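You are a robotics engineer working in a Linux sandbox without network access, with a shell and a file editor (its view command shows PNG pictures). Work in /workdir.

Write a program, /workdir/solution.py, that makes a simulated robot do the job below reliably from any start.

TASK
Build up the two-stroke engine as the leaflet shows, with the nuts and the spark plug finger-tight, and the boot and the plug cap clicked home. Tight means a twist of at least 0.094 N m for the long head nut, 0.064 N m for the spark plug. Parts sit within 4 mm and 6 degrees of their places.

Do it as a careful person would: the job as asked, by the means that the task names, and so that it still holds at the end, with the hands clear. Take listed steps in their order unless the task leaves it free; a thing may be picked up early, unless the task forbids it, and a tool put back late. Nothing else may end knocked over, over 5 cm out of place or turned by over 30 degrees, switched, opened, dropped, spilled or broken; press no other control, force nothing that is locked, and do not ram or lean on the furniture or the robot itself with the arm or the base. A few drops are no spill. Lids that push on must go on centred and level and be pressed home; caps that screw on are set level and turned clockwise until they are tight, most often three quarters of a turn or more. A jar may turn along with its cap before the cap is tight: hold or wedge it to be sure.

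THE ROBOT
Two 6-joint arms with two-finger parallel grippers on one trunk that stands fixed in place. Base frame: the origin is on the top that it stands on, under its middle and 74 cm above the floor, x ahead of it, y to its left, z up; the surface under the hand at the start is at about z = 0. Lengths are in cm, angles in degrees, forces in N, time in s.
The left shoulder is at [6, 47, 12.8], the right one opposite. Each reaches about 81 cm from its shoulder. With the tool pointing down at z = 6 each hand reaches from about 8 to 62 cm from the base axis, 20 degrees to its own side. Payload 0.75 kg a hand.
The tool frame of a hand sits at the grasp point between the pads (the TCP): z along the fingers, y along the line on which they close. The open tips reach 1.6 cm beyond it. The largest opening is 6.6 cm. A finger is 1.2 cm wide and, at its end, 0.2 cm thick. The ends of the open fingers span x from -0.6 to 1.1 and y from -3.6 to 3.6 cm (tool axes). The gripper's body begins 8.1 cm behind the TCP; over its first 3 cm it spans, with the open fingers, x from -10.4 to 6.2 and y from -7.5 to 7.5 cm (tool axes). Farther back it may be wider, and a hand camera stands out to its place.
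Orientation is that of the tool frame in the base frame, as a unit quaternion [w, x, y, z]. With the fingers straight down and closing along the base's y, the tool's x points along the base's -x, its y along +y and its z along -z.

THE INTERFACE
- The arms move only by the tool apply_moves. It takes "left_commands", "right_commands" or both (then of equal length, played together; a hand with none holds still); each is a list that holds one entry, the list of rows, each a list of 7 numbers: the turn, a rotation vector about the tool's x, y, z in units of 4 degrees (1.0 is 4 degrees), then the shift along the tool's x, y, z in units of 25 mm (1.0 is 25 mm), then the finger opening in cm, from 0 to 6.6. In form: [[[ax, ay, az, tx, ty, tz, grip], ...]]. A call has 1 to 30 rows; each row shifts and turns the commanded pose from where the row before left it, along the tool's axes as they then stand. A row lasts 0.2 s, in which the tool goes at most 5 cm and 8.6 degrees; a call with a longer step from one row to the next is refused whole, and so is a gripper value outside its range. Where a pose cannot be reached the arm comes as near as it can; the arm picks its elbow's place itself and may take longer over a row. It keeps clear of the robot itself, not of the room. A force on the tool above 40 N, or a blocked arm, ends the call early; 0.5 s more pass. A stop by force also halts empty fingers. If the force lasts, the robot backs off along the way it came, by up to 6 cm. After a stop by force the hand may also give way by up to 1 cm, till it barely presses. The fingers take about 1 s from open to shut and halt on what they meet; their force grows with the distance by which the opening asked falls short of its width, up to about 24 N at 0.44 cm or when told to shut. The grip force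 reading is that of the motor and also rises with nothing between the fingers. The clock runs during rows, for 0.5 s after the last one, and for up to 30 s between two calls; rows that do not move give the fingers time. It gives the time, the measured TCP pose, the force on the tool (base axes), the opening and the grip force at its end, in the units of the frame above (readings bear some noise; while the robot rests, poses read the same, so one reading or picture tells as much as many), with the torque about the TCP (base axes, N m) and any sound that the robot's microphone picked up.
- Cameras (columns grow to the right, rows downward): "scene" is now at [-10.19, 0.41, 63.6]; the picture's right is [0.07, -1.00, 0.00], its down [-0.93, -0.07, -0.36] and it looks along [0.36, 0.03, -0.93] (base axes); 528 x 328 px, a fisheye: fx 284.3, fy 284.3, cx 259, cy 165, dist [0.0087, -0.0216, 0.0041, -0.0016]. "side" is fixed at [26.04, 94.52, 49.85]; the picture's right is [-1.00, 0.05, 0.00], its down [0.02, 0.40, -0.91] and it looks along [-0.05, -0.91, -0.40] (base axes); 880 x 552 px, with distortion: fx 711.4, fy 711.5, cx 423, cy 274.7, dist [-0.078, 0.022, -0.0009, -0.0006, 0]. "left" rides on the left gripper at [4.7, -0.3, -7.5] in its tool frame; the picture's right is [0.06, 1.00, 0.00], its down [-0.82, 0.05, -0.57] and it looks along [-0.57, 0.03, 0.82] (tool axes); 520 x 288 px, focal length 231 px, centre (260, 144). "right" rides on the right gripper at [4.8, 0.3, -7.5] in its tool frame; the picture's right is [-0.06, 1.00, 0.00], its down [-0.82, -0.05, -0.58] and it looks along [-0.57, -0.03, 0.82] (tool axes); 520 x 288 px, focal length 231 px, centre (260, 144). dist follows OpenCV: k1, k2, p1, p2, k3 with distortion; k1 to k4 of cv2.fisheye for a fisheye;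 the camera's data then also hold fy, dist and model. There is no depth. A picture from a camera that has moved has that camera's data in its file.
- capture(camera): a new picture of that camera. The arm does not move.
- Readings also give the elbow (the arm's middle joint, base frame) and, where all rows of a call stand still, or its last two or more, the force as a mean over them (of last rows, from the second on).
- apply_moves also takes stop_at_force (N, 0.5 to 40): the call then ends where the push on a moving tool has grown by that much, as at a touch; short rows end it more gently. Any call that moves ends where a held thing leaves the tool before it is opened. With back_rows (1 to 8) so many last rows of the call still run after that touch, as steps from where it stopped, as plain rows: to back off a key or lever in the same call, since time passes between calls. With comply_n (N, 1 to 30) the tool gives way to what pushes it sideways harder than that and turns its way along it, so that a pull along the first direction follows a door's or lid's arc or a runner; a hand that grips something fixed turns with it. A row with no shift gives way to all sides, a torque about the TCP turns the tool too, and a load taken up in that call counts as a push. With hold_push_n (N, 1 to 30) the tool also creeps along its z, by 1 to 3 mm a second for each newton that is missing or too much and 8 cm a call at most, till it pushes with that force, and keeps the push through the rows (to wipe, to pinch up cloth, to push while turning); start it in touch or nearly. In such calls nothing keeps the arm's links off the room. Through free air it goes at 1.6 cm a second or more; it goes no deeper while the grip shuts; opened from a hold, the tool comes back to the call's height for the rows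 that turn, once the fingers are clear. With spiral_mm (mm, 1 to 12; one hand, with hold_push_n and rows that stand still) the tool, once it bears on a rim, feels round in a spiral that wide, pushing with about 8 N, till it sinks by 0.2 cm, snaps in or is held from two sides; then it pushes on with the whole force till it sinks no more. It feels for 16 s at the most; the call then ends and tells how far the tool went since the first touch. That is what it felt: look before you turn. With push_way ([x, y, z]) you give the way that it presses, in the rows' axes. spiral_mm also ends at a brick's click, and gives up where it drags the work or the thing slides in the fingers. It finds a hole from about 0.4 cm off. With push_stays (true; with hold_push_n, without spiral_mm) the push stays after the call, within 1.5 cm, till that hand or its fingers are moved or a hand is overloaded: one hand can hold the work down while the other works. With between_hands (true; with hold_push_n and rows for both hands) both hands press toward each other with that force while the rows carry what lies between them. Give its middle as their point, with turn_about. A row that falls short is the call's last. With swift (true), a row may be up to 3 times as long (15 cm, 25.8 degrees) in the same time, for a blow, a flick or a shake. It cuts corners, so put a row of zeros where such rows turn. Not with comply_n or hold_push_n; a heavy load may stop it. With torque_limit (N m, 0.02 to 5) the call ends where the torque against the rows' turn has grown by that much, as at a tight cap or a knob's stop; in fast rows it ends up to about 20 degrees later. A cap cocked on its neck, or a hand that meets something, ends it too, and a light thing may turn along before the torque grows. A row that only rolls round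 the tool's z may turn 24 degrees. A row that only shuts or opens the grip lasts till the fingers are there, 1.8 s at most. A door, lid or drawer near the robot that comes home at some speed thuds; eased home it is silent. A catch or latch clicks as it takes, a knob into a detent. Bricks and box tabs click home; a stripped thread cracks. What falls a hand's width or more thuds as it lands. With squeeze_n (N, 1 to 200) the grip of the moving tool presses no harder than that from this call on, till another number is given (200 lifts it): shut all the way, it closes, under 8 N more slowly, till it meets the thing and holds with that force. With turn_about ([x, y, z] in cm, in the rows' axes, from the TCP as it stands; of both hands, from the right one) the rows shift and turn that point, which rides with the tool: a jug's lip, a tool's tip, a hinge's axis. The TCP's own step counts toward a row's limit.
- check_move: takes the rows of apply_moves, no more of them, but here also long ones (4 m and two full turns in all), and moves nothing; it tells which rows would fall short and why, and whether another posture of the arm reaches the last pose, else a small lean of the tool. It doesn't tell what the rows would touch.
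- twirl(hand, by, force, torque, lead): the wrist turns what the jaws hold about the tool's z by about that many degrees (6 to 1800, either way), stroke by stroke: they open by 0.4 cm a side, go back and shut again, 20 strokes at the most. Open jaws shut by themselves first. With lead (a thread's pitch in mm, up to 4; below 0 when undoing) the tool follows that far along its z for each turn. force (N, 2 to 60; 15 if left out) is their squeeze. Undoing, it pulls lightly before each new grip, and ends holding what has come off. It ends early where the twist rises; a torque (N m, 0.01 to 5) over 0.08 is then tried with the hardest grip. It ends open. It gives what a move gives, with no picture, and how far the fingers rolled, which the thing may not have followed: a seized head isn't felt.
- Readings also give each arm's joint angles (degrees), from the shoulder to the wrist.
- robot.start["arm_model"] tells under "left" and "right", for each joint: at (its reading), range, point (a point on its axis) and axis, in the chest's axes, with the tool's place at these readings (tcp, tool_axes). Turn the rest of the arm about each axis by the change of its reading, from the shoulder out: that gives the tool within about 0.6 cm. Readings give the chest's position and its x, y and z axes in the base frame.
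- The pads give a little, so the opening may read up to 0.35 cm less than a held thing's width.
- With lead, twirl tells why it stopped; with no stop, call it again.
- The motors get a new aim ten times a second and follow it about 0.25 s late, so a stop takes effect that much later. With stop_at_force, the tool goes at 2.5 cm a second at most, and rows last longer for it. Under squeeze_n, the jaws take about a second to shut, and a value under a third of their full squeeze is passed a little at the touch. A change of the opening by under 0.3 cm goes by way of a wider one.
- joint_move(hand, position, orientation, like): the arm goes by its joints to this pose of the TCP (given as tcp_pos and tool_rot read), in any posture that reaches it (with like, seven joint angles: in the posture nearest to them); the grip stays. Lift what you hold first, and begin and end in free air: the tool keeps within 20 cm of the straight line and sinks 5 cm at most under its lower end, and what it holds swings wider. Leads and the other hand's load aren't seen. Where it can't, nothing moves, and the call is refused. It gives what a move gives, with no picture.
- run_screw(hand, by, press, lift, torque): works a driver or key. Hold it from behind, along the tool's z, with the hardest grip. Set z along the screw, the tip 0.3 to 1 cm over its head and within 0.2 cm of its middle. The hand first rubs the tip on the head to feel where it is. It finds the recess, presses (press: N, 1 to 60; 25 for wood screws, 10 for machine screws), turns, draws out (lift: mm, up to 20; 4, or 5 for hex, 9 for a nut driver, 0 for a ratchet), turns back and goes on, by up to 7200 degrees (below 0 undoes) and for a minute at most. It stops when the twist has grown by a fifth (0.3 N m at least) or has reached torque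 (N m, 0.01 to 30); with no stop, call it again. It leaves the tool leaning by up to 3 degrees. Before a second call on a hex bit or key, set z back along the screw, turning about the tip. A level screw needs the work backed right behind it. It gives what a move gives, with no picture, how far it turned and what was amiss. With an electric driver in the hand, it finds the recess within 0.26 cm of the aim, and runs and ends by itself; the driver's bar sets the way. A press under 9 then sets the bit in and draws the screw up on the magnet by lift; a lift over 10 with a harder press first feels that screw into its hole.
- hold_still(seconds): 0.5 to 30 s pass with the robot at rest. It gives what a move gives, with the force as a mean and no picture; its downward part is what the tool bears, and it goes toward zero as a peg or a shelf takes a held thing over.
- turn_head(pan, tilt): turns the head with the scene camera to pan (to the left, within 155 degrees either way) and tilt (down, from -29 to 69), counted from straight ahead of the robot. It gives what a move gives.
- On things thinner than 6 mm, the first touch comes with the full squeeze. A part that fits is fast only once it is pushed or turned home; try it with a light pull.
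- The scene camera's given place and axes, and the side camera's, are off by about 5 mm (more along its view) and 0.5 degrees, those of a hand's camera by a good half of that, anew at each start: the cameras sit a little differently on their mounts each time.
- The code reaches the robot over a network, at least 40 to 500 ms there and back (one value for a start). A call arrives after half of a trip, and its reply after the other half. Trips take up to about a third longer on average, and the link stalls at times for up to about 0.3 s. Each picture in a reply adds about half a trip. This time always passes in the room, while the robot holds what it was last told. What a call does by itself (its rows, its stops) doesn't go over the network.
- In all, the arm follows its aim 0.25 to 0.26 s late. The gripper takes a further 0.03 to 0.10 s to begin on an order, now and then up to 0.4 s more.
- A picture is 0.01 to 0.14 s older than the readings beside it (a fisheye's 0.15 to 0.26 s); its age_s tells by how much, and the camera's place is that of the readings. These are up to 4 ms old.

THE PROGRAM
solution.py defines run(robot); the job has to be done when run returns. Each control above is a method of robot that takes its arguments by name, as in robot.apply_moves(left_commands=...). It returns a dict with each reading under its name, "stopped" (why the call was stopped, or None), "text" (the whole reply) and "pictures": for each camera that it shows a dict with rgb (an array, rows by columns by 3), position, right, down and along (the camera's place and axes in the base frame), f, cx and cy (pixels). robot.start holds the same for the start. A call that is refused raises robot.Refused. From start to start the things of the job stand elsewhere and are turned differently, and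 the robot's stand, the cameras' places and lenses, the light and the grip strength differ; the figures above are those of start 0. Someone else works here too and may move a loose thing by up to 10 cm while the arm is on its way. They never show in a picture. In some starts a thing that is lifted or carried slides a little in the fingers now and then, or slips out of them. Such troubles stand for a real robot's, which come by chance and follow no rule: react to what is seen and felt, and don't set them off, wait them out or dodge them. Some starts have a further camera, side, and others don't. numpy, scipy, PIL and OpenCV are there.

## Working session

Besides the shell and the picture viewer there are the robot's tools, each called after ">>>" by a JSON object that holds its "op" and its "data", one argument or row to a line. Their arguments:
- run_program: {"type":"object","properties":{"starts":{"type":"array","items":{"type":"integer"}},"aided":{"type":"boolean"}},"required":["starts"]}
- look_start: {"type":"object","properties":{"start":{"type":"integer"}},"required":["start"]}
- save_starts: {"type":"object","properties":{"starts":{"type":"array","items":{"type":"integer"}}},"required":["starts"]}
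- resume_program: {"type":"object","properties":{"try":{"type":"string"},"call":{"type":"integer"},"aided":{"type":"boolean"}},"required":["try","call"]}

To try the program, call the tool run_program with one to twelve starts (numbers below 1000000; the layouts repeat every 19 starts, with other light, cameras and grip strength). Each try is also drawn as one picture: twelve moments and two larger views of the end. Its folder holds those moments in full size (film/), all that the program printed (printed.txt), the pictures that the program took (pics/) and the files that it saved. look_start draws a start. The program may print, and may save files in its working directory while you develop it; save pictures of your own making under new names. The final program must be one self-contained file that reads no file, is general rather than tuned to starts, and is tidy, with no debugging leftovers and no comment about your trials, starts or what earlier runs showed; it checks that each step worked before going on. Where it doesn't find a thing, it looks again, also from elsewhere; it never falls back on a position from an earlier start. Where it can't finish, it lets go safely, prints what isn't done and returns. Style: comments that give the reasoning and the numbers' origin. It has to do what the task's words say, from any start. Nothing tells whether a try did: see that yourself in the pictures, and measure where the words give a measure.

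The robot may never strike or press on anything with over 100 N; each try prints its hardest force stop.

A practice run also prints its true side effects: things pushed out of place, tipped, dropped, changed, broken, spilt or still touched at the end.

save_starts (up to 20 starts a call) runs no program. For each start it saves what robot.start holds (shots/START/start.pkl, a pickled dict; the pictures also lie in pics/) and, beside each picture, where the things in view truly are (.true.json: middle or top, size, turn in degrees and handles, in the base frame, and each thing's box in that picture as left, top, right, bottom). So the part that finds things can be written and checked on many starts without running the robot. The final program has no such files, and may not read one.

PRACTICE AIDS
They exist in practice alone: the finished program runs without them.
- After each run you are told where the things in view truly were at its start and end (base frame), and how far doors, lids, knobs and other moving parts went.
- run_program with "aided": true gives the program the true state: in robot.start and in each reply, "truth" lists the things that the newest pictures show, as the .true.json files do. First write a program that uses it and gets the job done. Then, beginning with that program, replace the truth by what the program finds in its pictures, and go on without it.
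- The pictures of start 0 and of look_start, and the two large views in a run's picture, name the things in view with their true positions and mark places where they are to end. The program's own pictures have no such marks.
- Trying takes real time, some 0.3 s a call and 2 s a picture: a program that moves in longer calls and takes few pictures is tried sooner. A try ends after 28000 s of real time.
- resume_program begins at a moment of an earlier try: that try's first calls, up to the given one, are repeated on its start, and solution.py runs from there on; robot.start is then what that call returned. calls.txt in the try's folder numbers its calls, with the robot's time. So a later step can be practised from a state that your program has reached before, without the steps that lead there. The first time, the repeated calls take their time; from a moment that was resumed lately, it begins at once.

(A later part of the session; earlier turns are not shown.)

>>> {"op": "run_program", "data": {
  "starts": [2,5,8,12],
  "aided": true
}}

```text
start 2: the program ran to its end; ended at 712 s after 304 calls; force stops 0; side effects: none; picture: runs/009_start2/film.png
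truly, at the start (base frame, cm): green base gasket middle [13.5, 31.5, 2.0], turned -90.0 degrees; finned cylinder barrel middle [31.8, 1.0, 4.2], turned 90.0 degrees; copper head gasket middle [25.0, 31.5, 2.0], turned -90.0 degrees; cylinder head middle [33.2, -24.0, 2.3], turned 99.0 degrees; thick head washer middle [12.0, -16.0, 2.0], turned -90.0 degrees; thick head washer middle [12.0, -21.0, 2.0], turned -90.0 degrees; thick head washer middle [12.0, -26.0, 2.0], turned -90.0 degrees; thick head washer middle [12.0, -31.0, 2.0], turned -90.0 degrees; reed valve block middle [31.9, 17.4, 3.3], turned -40.0 degrees; long head nut middle [10.1, 1.3, 2.1], turned 109.0 degrees; long head nut middle [5.8, -15.6, 1.2], turned -135.0 degrees; long head nut middle [9.0, -29.0, 2.1], turned 91.0 degrees; long head nut middle [3.8, -22.8, 1.2], turned -103.0 degrees; spark plug middle [28.8, -10.3, 4.3], turned 73.0 degrees; red plug cap middle [21.0, -31.9, 3.6], turned -34.0 degrees; rubber inlet boot middle [22.7, 16.5, 2.5], turned 124.0 degrees
truly, at the end (base frame, cm): green base gasket middle [19.4, 1.6, 11.4], turned 90.0 degrees; finned cylinder barrel middle [19.5, 0.7, 14.7], turned -90.0 degrees; copper head gasket middle [19.5, 1.6, 18.1], turned 89.0 degrees; cylinder head middle [19.5, 1.4, 19.6], turned 90.0 degrees; thick head washer middle [21.6, 4.0, 21.1], turned 7.0 degrees; thick head washer middle [17.4, -0.9, 21.1], turned -23.0 degrees; thick head washer middle [21.6, -1.0, 21.1], turned 21.0 degrees; thick head washer middle [17.4, 4.0, 21.1], turned 48.0 degrees; reed valve block middle [19.4, 9.9, 8.7], turned -91.0 degrees; long head nut middle [10.1, 1.3, 2.1], turned 109.0 degrees; long head nut middle [21.6, 4.0, 23.0], turned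 -57.0 degrees; long head nut middle [9.0, -29.0, 2.1], turned 91.0 degrees; long head nut middle [3.8, -22.8, 1.2], turned -103.0 degrees; spark plug middle [28.8, -10.3, 4.3], turned 73.0 degrees; red plug cap middle [21.0, -31.9, 3.6], turned -34.0 degrees; rubber inlet boot middle [19.4, 9.9, 11.5], turned -90.0 degrees
.03 -0.14] [([17.4, 3.8, 23.0], 49.0, 0)] [17.46  3.82 23.04]
[274 646s] ENGAGE washer 0 3 [-0.01  0.02  0.08  0.15  0.24 -0.91] -> [-0.01  0.01 -0.45 -0.13  0.4  -2.04] dq [-0.    0.4   0.77 -0.01 -0.34  1.4 ] F [0.3 5.9 1.4]
[275 648s] down 0.3 0 [ 0.01  0.07  0.09  0.29 -0.05  0.25] F [ 0.8 12.2  6.6] [-0.17  0.02  0.03] w 1.36
[279 653s] released 0.8644746679776271 [-0.01 -0.06 -0.01  0.01 -0.    0.01] [([17.4, 4.0, 21.1], 48.0, 0)]
[279 653s] checkpoint washer3
[279 653s] nut right lean 25.0 2.29 60 6.5
[281 668s] hover nut 0.5638540470078235 [  5.83 -15.64   1.15] [([5.8, -15.6, 1.2], -135.0, 0)] [0.03 0.03 0.03 0.4  0.41 1.24]
[282 671s] line miss [-0.15  0.15  0.22  0.24  0.15  0.03]
[285 675s] settled [-0.03  0.07 -0.04 -0.05 -0.23  0.14]
[286 676s] width 1.24 29.7 of 1.29
[288 679s] lift miss [ 0.04  0.   -0.09 -0.    0.19 -0.17] local [ 0.06 -0.18 -0.04  0.1   0.29  0.09] in hand 0.60630951370308 [ 0.01 -0.   -0.   -0.1  -0.05  0.11] [0.05 0.02 0.05 0.61 1.23 0.71]
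[291 693s] above 1.5 0.30895002895249113 0.5940187201339207 [-0.23 -0.15  0.1   0.09  0.16  0.15] [([21.4, 3.9, 24.4], -30.0, 2)] [21.36  3.86 25.  ]
[293 696s] above 0.45 0.15731453389512856 0.5791310150575819 [-0.02  0.02 -0.08 -0.04 -0.1   0.19] [([21.6, 4.0, 23.1], -30.0, 2)] [21.57  4.03 23.77]
[293 696s] settled [ 0.02 -0.02 -0.17  0.04  0.1  -0.19]
[293 696s] checkpoint nutabove
[294 698s] press 0 [-0.01 -0.04  1.08  0.02 -0.35  1.71] [ -5.2 -13.7  -4.2]
[295 700s] press 3 [-0.01 -0.04  1.08 -0.07 -0.3   2.  ] [ 5.2  6.  12.9]
[296 701s] press 6 [ 0.   -0.04  1.08 -0.24 -0.23  2.44] [ -5.7 -11.    4.4]
[297 701s]    look 0.36969245259804706 [-0.02 -0.05  1.04  1.13 -1.    2.52] [([21.6, 4.0, 23.0], -28.0, 0)] [21.56  3.93 23.65]
[298 704s] twist (True, array([-0.05, -0.08,  0.15,  0.09, -0.18,  0.09]), np.float64(14.839391590962405)) [ -0.04  -0.04   1.05   0.9   -1.22 -12.32] [ 3.7  7.3 10. ] [-0.13  0.13  0.15] 1.2
[299 706s] twist (True, array([ 0.02,  0.14, -0.26, -0.08,  0.32,  0.25]), np.float64(14.836892488184105)) [ -0.04  -0.01   1.07   1.    -1.36 -27.16] [-2.2 -5.5 -1.1] [0.31 0.   0.02] 1.2
[300 706s]    look 0.3173763758307152 [ -0.04  -0.05   1.04   1.57  -1.28 -27.33] [([21.6, 4.0, 23.0], -57.0, 0)] [21.53  3.93 23.65]
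[304 712s] released 0.3624426671132909 [ 0.08  0.05 -0.01 -0.12  0.21 -0.09] [([21.6, 4.0, 23.0], -57.0, 0)]
[304 712s] checkpoint nutset
[304 712s] (np.float64(189.13963474864008), <<run_path>.Arm object at 0x7f8704aca660>, 0, np.int64(165), 200)

start 5: the program ran to its end; ended at 776 s after 304 calls; force stops 0; side effects: none; picture: runs/009_start5/film.png
truly, at the start (base frame, cm): green base gasket middle [23.5, 36.5, 2.0], turned -90.0 degrees; finned cylinder barrel middle [36.0, 24.7, 4.2], turned -90.0 degrees; copper head gasket middle [35.0, 36.5, 2.0], turned -90.0 degrees; cylinder head middle [46.6, -32.7, 1.4], turned 87.0 degrees; thick head washer middle [22.0, -11.0, 2.0], turned -90.0 degrees; thick head washer middle [22.0, -16.0, 2.0], turned -90.0 degrees; thick head washer middle [22.0, -21.0, 2.0], turned -90.0 degrees; thick head washer middle [22.0, -26.0, 2.0], turned -90.0 degrees; reed valve block middle [14.2, 20.0, 2.4], turned 128.0 degrees; long head nut middle [14.2, -21.5, 1.2], turned -141.0 degrees; long head nut middle [45.1, -19.5, 1.2], turned 103.0 degrees; long head nut middle [38.4, -0.1, 2.1], turned -134.0 degrees; long head nut middle [30.8, -33.4, 1.2], turned 84.0 degrees; spark plug middle [39.0, -24.4, 4.3], turned -152.0 degrees; red plug cap middle [31.7, -20.3, 3.6], turned -112.0 degrees; rubber inlet boot middle [10.8, -13.6, 1.6], turned 140.0 degrees
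truly, at the end (base frame, cm): green base gasket middle [29.5, 6.6, 11.4], turned 90.0 degrees; finned cylinder barrel middle [29.5, 5.6, 14.7], turned -90.0 degrees; copper head gasket middle [29.4, 6.5, 18.1], turned -90.0 degrees; cylinder head middle [29.4, 6.5, 19.6], turned 90.0 degrees; thick head washer middle [31.6, 8.9, 21.1], turned -75.0 degrees; thick head washer middle [27.4, 3.9, 21.1], turned -92.0 degrees; thick head washer middle [31.6, 3.9, 21.1], turned 9.0 degrees; thick head washer middle [27.4, 8.9, 21.1], turned 1.0 degrees; reed valve block middle [29.6, 14.9, 8.7], turned 91.0 degrees; long head nut middle [31.6, 9.0, 23.0], turned -57.0 degrees; long head nut middle [45.1, -19.5, 1.2], turned 103.0 degrees; long head nut middle [38.4, -0.1, 2.1], turned -134.0 degrees; long head nut middle [30.8, -33.4, 1.2], turned 84.0 degrees; spark plug middle [39.0, -24.4, 4.3], turned -152.0 degrees; red plug cap middle [31.7, -20.3, 3.6], turned -112.0 degrees; rubber inlet boot middle [29.6, 14.9, 11.5], turned 89.0 degrees
09  0.05] [([27.4, 9.0, 22.8], 0.0, 1)] [27.48  8.99 22.69]
[270 693s] ENGAGE washer 0 6 [ 0.04  0.05  0.26 -0.37 -0.25  0.93] -> [ 0.01 -0.04 -0.4  -1.31 -0.18  1.56] dq [ 0.01  0.19  1.16 -0.05 -0.34 -0.75] F [ -5.2 -10.8  -9.2]
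[271 695s] down 0.3 0 [ 0.01  0.01  0.06  0.15 -0.15  0.02] F [ 7.6 16.3  8.1] [-0.18  0.   -0.11] w 1.39
[275 701s] released 0.7545220946091278 [ 0.01  0.02 -0.   -0.    0.01  0.  ] [([27.4, 9.0, 21.1], 1.0, 0)]
[275 701s] checkpoint washer3
[275 701s] nut left lean 35.0 3.69 60 0.2
[279 720s] hover nut 0.6827029567450706 [ 14.17 -21.45   1.18] [([14.2, -21.5, 1.2], -141.0, 0)] [0.03 0.02 0.03 0.24 0.27 0.5 ]
[280 724s] line miss [-0.01 -0.08  0.23 -0.13 -0.09  0.11]
[280 724s] settled [-0.01 -0.08 -0.07 -0.13 -0.09  0.11]
[281 726s] width 1.23 30.9 of 1.29
[283 729s] lift miss [-0.1  -0.19  1.2  -0.98 -0.11 -0.46] local [-0.06  0.01 -0.32 -0.19  0.22  0.  ] in hand 0.6548399297537922 [-0.01  0.01  0.04  0.16  0.22  0.07] [0.04 0.02 0.06 0.58 0.58 0.64]
[286 744s] above 1.5 0.28246648349570047 0.44149591524354553 [-0.23 -0.13  0.18 -0.56 -0.01 -0.15] [([31.4, 8.8, 24.9], -29.0, 0)] [31.36  8.79 24.99]
[288 747s] above 0.45 0.22275427871520845 0.29488071485085054 [ 0.08  0.04  0.1  -0.1  -0.09  0.18] [([31.8, 8.9, 23.7], -29.0, 0)] [31.67  8.94 23.86]
[293 757s] settled [-0.02 -0.02  0.06  0.01 -0.3  -0.68]
[293 757s] checkpoint nutabove
[294 759s] press 0 [-0.07  0.09  0.62 -0.35  0.47  1.67] [-1.7  6.1 -4.6]
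[295 760s] press 3 [-0.08  0.08  0.6  -0.44  0.47  1.92] [-0.8  2.   5.3]
[296 762s] press 6 [-0.07  0.08  0.6  -0.54  0.4   2.27] [1.  1.6 7.2]
[297 762s]    look 0.42229527987440146 [-0.07  0.08  0.59 -0.44  1.82  2.16] [([31.6, 9.0, 23.0], -27.0, 0)] [31.56  9.01 23.09]
[298 766s] twist (True, array([ 0.03,  0.02,  0.03,  0.05, -0.1 ,  0.15]), np.float64(14.86785794012897)) [ -0.05   0.1    0.61  -0.3    2.06 -12.7 ] [ 2.  -3.2  4.5] [ 0.17 -0.15  0.  ] 1.24
[299 768s] twist (True, array([ 0.03, -0.04,  0.07, -0.02, -0.16,  0.01]), np.float64(14.962320618834502)) [ -0.02   0.13   0.61   0.07   2.24 -27.66] [ 2.4 -5.9  6.4] [ 0.07 -0.14  0.06] 1.24
[300 768s]    look 0.5859235152410205 [  0.02   0.07   0.56  -0.33  -0.42 -27.81] [([31.6, 9.0, 23.0], -57.0, 0)] [31.62  9.   23.06]
[304 776s] released 0.5380854869743116 [ 0.    0.02 -0.01 -0.06 -0.04  0.11] [([31.6, 9.0, 23.0], -57.0, 0)]
[304 776s] checkpoint nutset
[304 776s] (np.float64(189.4669537656864), <<run_path>.Arm object at 0x7fd1bf4ca660>, 0, np.int64(85), 200)

start 8: the program ran to its end; ended at 758 s after 297 calls; force stops 0; side effects: none; picture: runs/009_start8/film.png
truly, at the start (base frame, cm): green base gasket middle [28.5, 36.5, 2.0], turned -90.0 degrees; finned cylinder barrel middle [42.6, 27.9, 4.2], turned -3.0 degrees; copper head gasket middle [40.0, 36.5, 2.0], turned -90.0 degrees; cylinder head middle [45.7, -38.7, 1.4], turned 105.0 degrees; thick head washer middle [27.0, -11.0, 2.0], turned -90.0 degrees; thick head washer middle [27.0, -16.0, 2.0], turned -90.0 degrees; thick head washer middle [27.0, -21.0, 2.0], turned -90.0 degrees; thick head washer middle [27.0, -26.0, 2.0], turned -90.0 degrees; reed valve block middle [18.3, 30.3, 2.4], turned 101.0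 degrees; long head nut middle [43.1, -28.5, 2.1], turned -57.0 degrees; long head nut middle [43.6, -8.2, 2.1], turned -88.0 degrees; long head nut middle [35.5, -11.3, 2.1], turned -23.0 degrees; long head nut middle [14.6, -7.8, 1.2], turned 17.0 degrees; spark plug middle [22.9, -10.6, 4.3], turned 147.0 degrees; red plug cap middle [6.8, -19.3, 2.7], turned -174.0 degrees; rubber inlet boot middle [44.8, 6.1, 2.5], turned 154.0 degrees
truly, at the end (base frame, cm): green base gasket middle [34.4, 6.5, 11.4], turned -89.0 degrees; finned cylinder barrel middle [34.5, 5.6, 14.7], turned -90.0 degrees; copper head gasket middle [34.5, 6.5, 18.1], turned 90.0 degrees; cylinder head middle [34.6, 6.5, 19.6], turned 90.0 degrees; thick head washer middle [36.6, 9.0, 21.1], turned -81.0 degrees; thick head washer middle [32.5, 4.0, 21.1], turned 65.0 degrees; thick head washer middle [36.6, 3.9, 21.1], turned 141.0 degrees; thick head washer middle [32.3, 9.0, 21.1], turned 115.0 degrees; reed valve block middle [34.5, 14.9, 8.7], turned -89.0 degrees; long head nut middle [36.6, 9.0, 23.0], turned 1.0 degrees; long head nut middle [43.6, -8.2, 2.1], turned -88.0 degrees; long head nut middle [35.5, -11.3, 2.1], turned -23.0 degrees; long head nut middle [14.6, -7.8, 1.2], turned 17.0 degrees; spark plug middle [22.9, -10.6, 4.3], turned 147.0 degrees; red plug cap middle [6.8, -19.3, 2.7], turned -174.0 degrees; rubber inlet boot middle [34.5, 14.9, 11.5], turned 106.0 degrees
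63 688s] ENGAGE washer 0 2 [ 0.02  0.02  0.06  0.21 -0.3   1.08] -> [-0.03 -0.1  -0.13 -0.53 -0.12  1.26] dq [ 0.01  0.21  0.18 -0.16  0.38 -0.1 ] F [ -7.8 -13.3  -5.6]
[264 690s]    again [ 0.    0.01 -0.5  -0.91 -0.26  2.06] F [ 6.1 10.7  7.5]
[265 692s] down 0.3 0 [ 0.03 -0.    0.25  0.22 -0.1  -0.02] F [-4.5 -8.  -3.2] [ 0.14 -0.07 -0.01] w 1.33
[269 697s] released 0.8447689240553286 [0.05 0.02 0.   0.02 0.01 0.01] [([32.5, 9.0, 21.1], 115.0, 0)]
[269 697s] checkpoint washer3
[269 697s] nut right lean -40.0 3.69 120 0.2
[271 706s] hover nut 0.5502039579224021 [ 43.08 -28.52   2.05] [([43.1, -28.5, 2.1], -57.0, 0)] [0.04 0.03 0.03 0.41 0.43 1.46]
[272 709s] line miss [ 0.08  0.08  0.05  0.02 -0.28  0.  ]
[273 711s] settled [ 0.05  0.03 -0.07 -0.12 -0.18  0.1 ]
[274 713s] width 1.23 32.8 of 1.29
[276 716s] lift miss [-0.11 -0.09 -0.09 -0.1   0.24 -0.14] local [ 0.05 -0.06  0.09 -0.1  -0.02 -0.02] in hand 0.5469230434355973 [-0.06  0.    0.06 -0.21 -0.83 -0.01] [0.03 0.01 0.05 0.58 0.79 0.68]
[278 724s] above 1.5 0.5269651784398072 0.2385563358975719 [ 0.12 -0.17  0.58  0.95 -0.58 -0.53] [([36.8, 8.8, 25.3], 29.0, 0)] [36.72  8.79 25.4 ]
[280 727s] above 0.45 0.5339455760802038 0.2721758940686141 [-0.08 -0.14  0.46  0.23 -0.07  0.08] [([36.5, 8.8, 24.2], 30.0, 1)] [36.51  8.83 24.23]
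[286 739s] settled [-0.09  0.02  0.04 -1.01 -0.26  1.88]
[286 739s] checkpoint nutabove
[287 741s] press 0 [ 0.02  0.1   0.53  0.45 -0.44 -0.49] [-1.3 -1.4 -2. ]
[288 742s] press 3 [ 0.03  0.08  0.53  0.2  -0.97  0.24] [1.1 3.2 4.7]
[289 744s] press 6 [ 0.02  0.01  0.51  0.15 -1.13  0.44] [-2.2 -5.8  0.9]
[290 744s]    look 0.46230335706507814 [-0.01  0.    0.54  0.92 -1.78  0.53] [([36.6, 9.0, 23.0], 30.0, 1)] [36.54  8.95 23.05]
[291 748s] twist (True, array([ 0.08, -0.12,  0.23, -0.21, -0.1 , -0.08]), np.float64(15.110812759564357)) [  0.06   0.02   0.52   0.79  -1.73 -14.59] [-4.3 -9.1 -4.6] [ 0.44 -0.19  0.05] 1.23
[292 750s] twist (True, array([ 0.03, -0.2 ,  0.4 , -0.19, -0.23,  0.01]), np.float64(15.050319202417494)) [  0.06   0.04   0.49   0.6   -1.64 -29.64] [1.8 2.3 4.2] [ 0.1  -0.11  0.07] 1.23
[293 750s]    look 0.385040998200268 [  0.02   0.03   0.53   0.83  -1.66 -29.32] [([36.6, 9.0, 23.0], 1.0, 0)] [36.58  8.99 23.03]
[297 757s] released 0.6171812434574205 [ 0.    0.01 -0.02  0.    0.06  0.13] [([36.6, 9.0, 23.0], 1.0, 0)]
[297 757s] checkpoint nutset
[297 757s] (np.float64(187.69429071376322), <<run_path>.Arm object at 0x7f1765ac6660>, 0, np.int64(80), 200)

start 12: the program ran to its end; ended at 843 s after 383 calls; force stops 0; side effects: none; picture: runs/009_start12/film.png
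truly, at the start (base frame, cm): green base gasket middle [23.5, 31.5, 2.0], turned -90.0 degrees; finned cylinder barrel middle [42.2, 18.6, 4.2], turned -96.0 degrees; copper head gasket middle [35.0, 31.5, 2.0], turned -90.0 degrees; cylinder head middle [10.3, -18.4, 1.4], turned 104.0 degrees; thick head washer middle [22.0, -16.0, 2.0], turned -90.0 degrees; thick head washer middle [22.0, -21.0, 2.0], turned -90.0 degrees; thick head washer middle [22.0, -26.0, 2.0], turned -90.0 degrees; thick head washer middle [22.0, -31.0, 2.0], turned -90.0 degrees; reed valve block middle [12.7, 17.8, 2.4], turned 156.0 degrees; long head nut middle [20.0, -34.4, 2.1], turned -31.0 degrees; long head nut middle [47.9, -19.7, 1.2], turned -149.0 degrees; long head nut middle [18.0, -14.6, 2.1], turned 65.0 degrees; long head nut middle [36.1, -17.4, 2.1], turned -85.0 degrees; spark plug middle [42.2, 6.7, 4.3], turned 146.0 degrees; red plug cap middle [36.8, -40.0, 2.7], turned -28.0 degrees; rubber inlet boot middle [26.8, 39.0, 2.5], turned 167.0 degrees
truly, at the end (base frame, cm): green base gasket middle [29.6, 1.5, 11.4], turned 90.0 degrees; finned cylinder barrel middle [29.5, 0.6, 14.7], turned -90.0 degrees; copper head gasket middle [29.4, 1.5, 18.1], turned 90.0 degrees; cylinder head middle [29.6, 1.5, 19.6], turned 90.0 degrees; thick head washer middle [31.5, 4.0, 21.1], turned 38.0 degrees; thick head washer middle [27.4, -1.1, 21.1], turned 90.0 degrees; thick head washer middle [31.6, -1.0, 21.1], turned -97.0 degrees; thick head washer middle [27.4, 4.0, 21.1], turned 54.0 degrees; reed valve block middle [29.4, 9.9, 8.7], turned 89.0 degrees; long head nut middle [31.6, 3.9, 23.0], turned -56.0 degrees; long head nut middle [47.9, -19.7, 1.2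], turned -149.0 degrees; long head nut middle [18.0, -14.6, 2.1], turned 65.0 degrees; long head nut middle [36.1, -17.4, 2.1], turned -85.0 degrees; spark plug middle [42.2, 6.7, 4.3], turned 146.0 degrees; red plug cap middle [36.8, -40.0, 2.7], turned -28.0 degrees; rubber inlet boot middle [29.4, 9.9, 11.5], turned 90.0 degrees
5 766s] ENGAGE washer 0 5 [ 0.02  0.01 -0.1  -0.11  0.07 -0.42] -> [ 0.09 -0.02 -0.21 -0.35  0.05 -0.68] dq [-0.02  0.12  0.45 -0.18 -0.27  0.33] F [1.8 1.5 0.9]
[346 767s]    again [ 0.04 -0.01 -0.32 -0.11  0.43 -1.11] F [2.4 6.1 3.3]
[347 768s] down 0.3 0 [ 0.07  0.13  0.38  0.31 -0.32  0.07] F [0.3 3.3 2.9] [ 0.07 -0.03 -0.05] w 1.3
[351 774s] released 0.8317817174530269 [ 0.09  0.04  0.01 -0.    0.01 -0.  ] [([27.4, 4.0, 21.1], 54.0, 0)]
[351 774s] checkpoint washer3
[351 774s] nut right lean 40.0 3.69 60 0.2
[355 792s] hover nut 0.45740932086506475 [ 19.97 -34.46   2.06] [([20.0, -34.4, 2.1], -31.0, 0)] [0.03 0.02 0.03 0.31 0.32 0.88]
[356 795s] line miss [-0.02 -0.02 -0.06 -0.14 -0.29 -0.35]
[359 799s] settled [ 0.01 -0.02 -0.03 -0.02 -1.05 -0.45]
[360 801s] width 1.27 21.1 of 1.29
[362 803s] lift miss [-0.33  0.02 -0.15  0.13  0.37 -0.01] local [-0.38 -0.33  0.44 -0.11  0.04 -0.05] in hand 0.6019585903482229 [-0.01 -0.01  0.06 -0.19 -1.45 -0.28] [0.04 0.02 0.06 0.6  0.44 0.64]
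[365 814s] above 1.5 0.5358190978138877 0.5145315232200212 [ 0.22 -0.29  0.23 -0.01 -0.18 -0.08] [([31.8, 3.6, 25.1], -30.0, 1)] [31.78  3.6  25.07]
[367 817s] above 0.45 0.4828238912180797 0.5407798120742294 [ 0.15  0.11  0.24  0.49 -0.59  0.26] [([31.8, 4.0, 24.1], -30.0, 1)] [31.7   3.99 24.03]
[373 827s] settled [ 0.06  0.02 -0.21  0.14  0.21 -2.02]
[373 827s] checkpoint nutabove
[374 829s] press 0 [-0.03  0.05  0.41 -0.35 -0.39  3.21] [-5.5 -6.4 -6.5]
[375 830s] press 3 [-0.03  0.03  0.42 -0.91 -0.57  2.83] [-7.2 -5.7 -3.9]
[375 830s] press 6 [-0.03  0.03  0.42 -0.91 -0.57  2.83] [-7.2 -5.7 -3.9]
[376 830s]    look 0.4806314304193114 [-0.05  0.05  0.39 -0.61 -1.17  2.99] [([31.6, 4.0, 23.0], -28.0, 0)] [31.51  3.96 22.93]
[377 834s] twist (True, array([-0.04,  0.12, -0.13,  0.18,  0.15,  0.27]), np.float64(14.74691908368657)) [ -0.03   0.06   0.39  -0.68  -1.37 -11.75] [2.7 5.  4.2] [ 0.09  0.11 -0.01] 1.27
[378 836s] twist (True, array([ 0.01, -0.2 ,  0.41,  0.18, -0.43,  0.09]), np.float64(14.703364433043198)) [  0.01   0.06   0.38  -1.03  -1.39 -26.46] [5.2 8.8 7.3] [ 0.07  0.16 -0.03] 1.27
[379 836s]    look 0.5053789329904907 [  0.01   0.05   0.36  -1.04  -1.27 -25.99] [([31.6, 4.0, 23.0], -57.0, 0)] [31.58  3.97 22.91]
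[383 842s] released 0.44260107933888343 [ 0.02  0.    0.    0.03 -0.04  0.01] [([31.6, 3.9, 23.0], -56.0, 0)]
[383 842s] checkpoint nutset
[383 842s] (np.float64(163.54104418413263), <<run_path>.Arm object at 0x7fe8141a2660>, -10, np.int64(120), 180)
```

```bash
ls /workdir/runs | tail -4
```

```text
009_start12
009_start2
009_start5
009_start8
```

```bash
cd /workdir; ls; wc -l src/*.py dev/*.py
```

```text
__pycache__
dev
pics
runs
shots
solution.py
src
start0
   199 src/a_geometry.py
   176 src/b_vision.py
   113 src/c_things.py
    87 src/d_belief.py
   210 src/e_arm.py
   207 src/f_scene.py
    92 src/h_hands.py
    18 dev/ba.py
    59 dev/ba2.py
    30 dev/cam.py
   115 dev/common.py
    29 dev/dv.py
    16 dev/e1.py
    35 dev/e2.py
    46 dev/e3.py
    54 dev/fing.py
    47 dev/harness.py
   129 dev/lib0.py
    24 dev/model0.py
    56 dev/model1.py
    11 dev/mont.py
    15 dev/sheet.py
    17 dev/show.py
     7 dev/t.py
    11 dev/t2.py
    13 dev/tab.py
    25 dev/x1.py
    20 dev/x2.py
  1861 total
```

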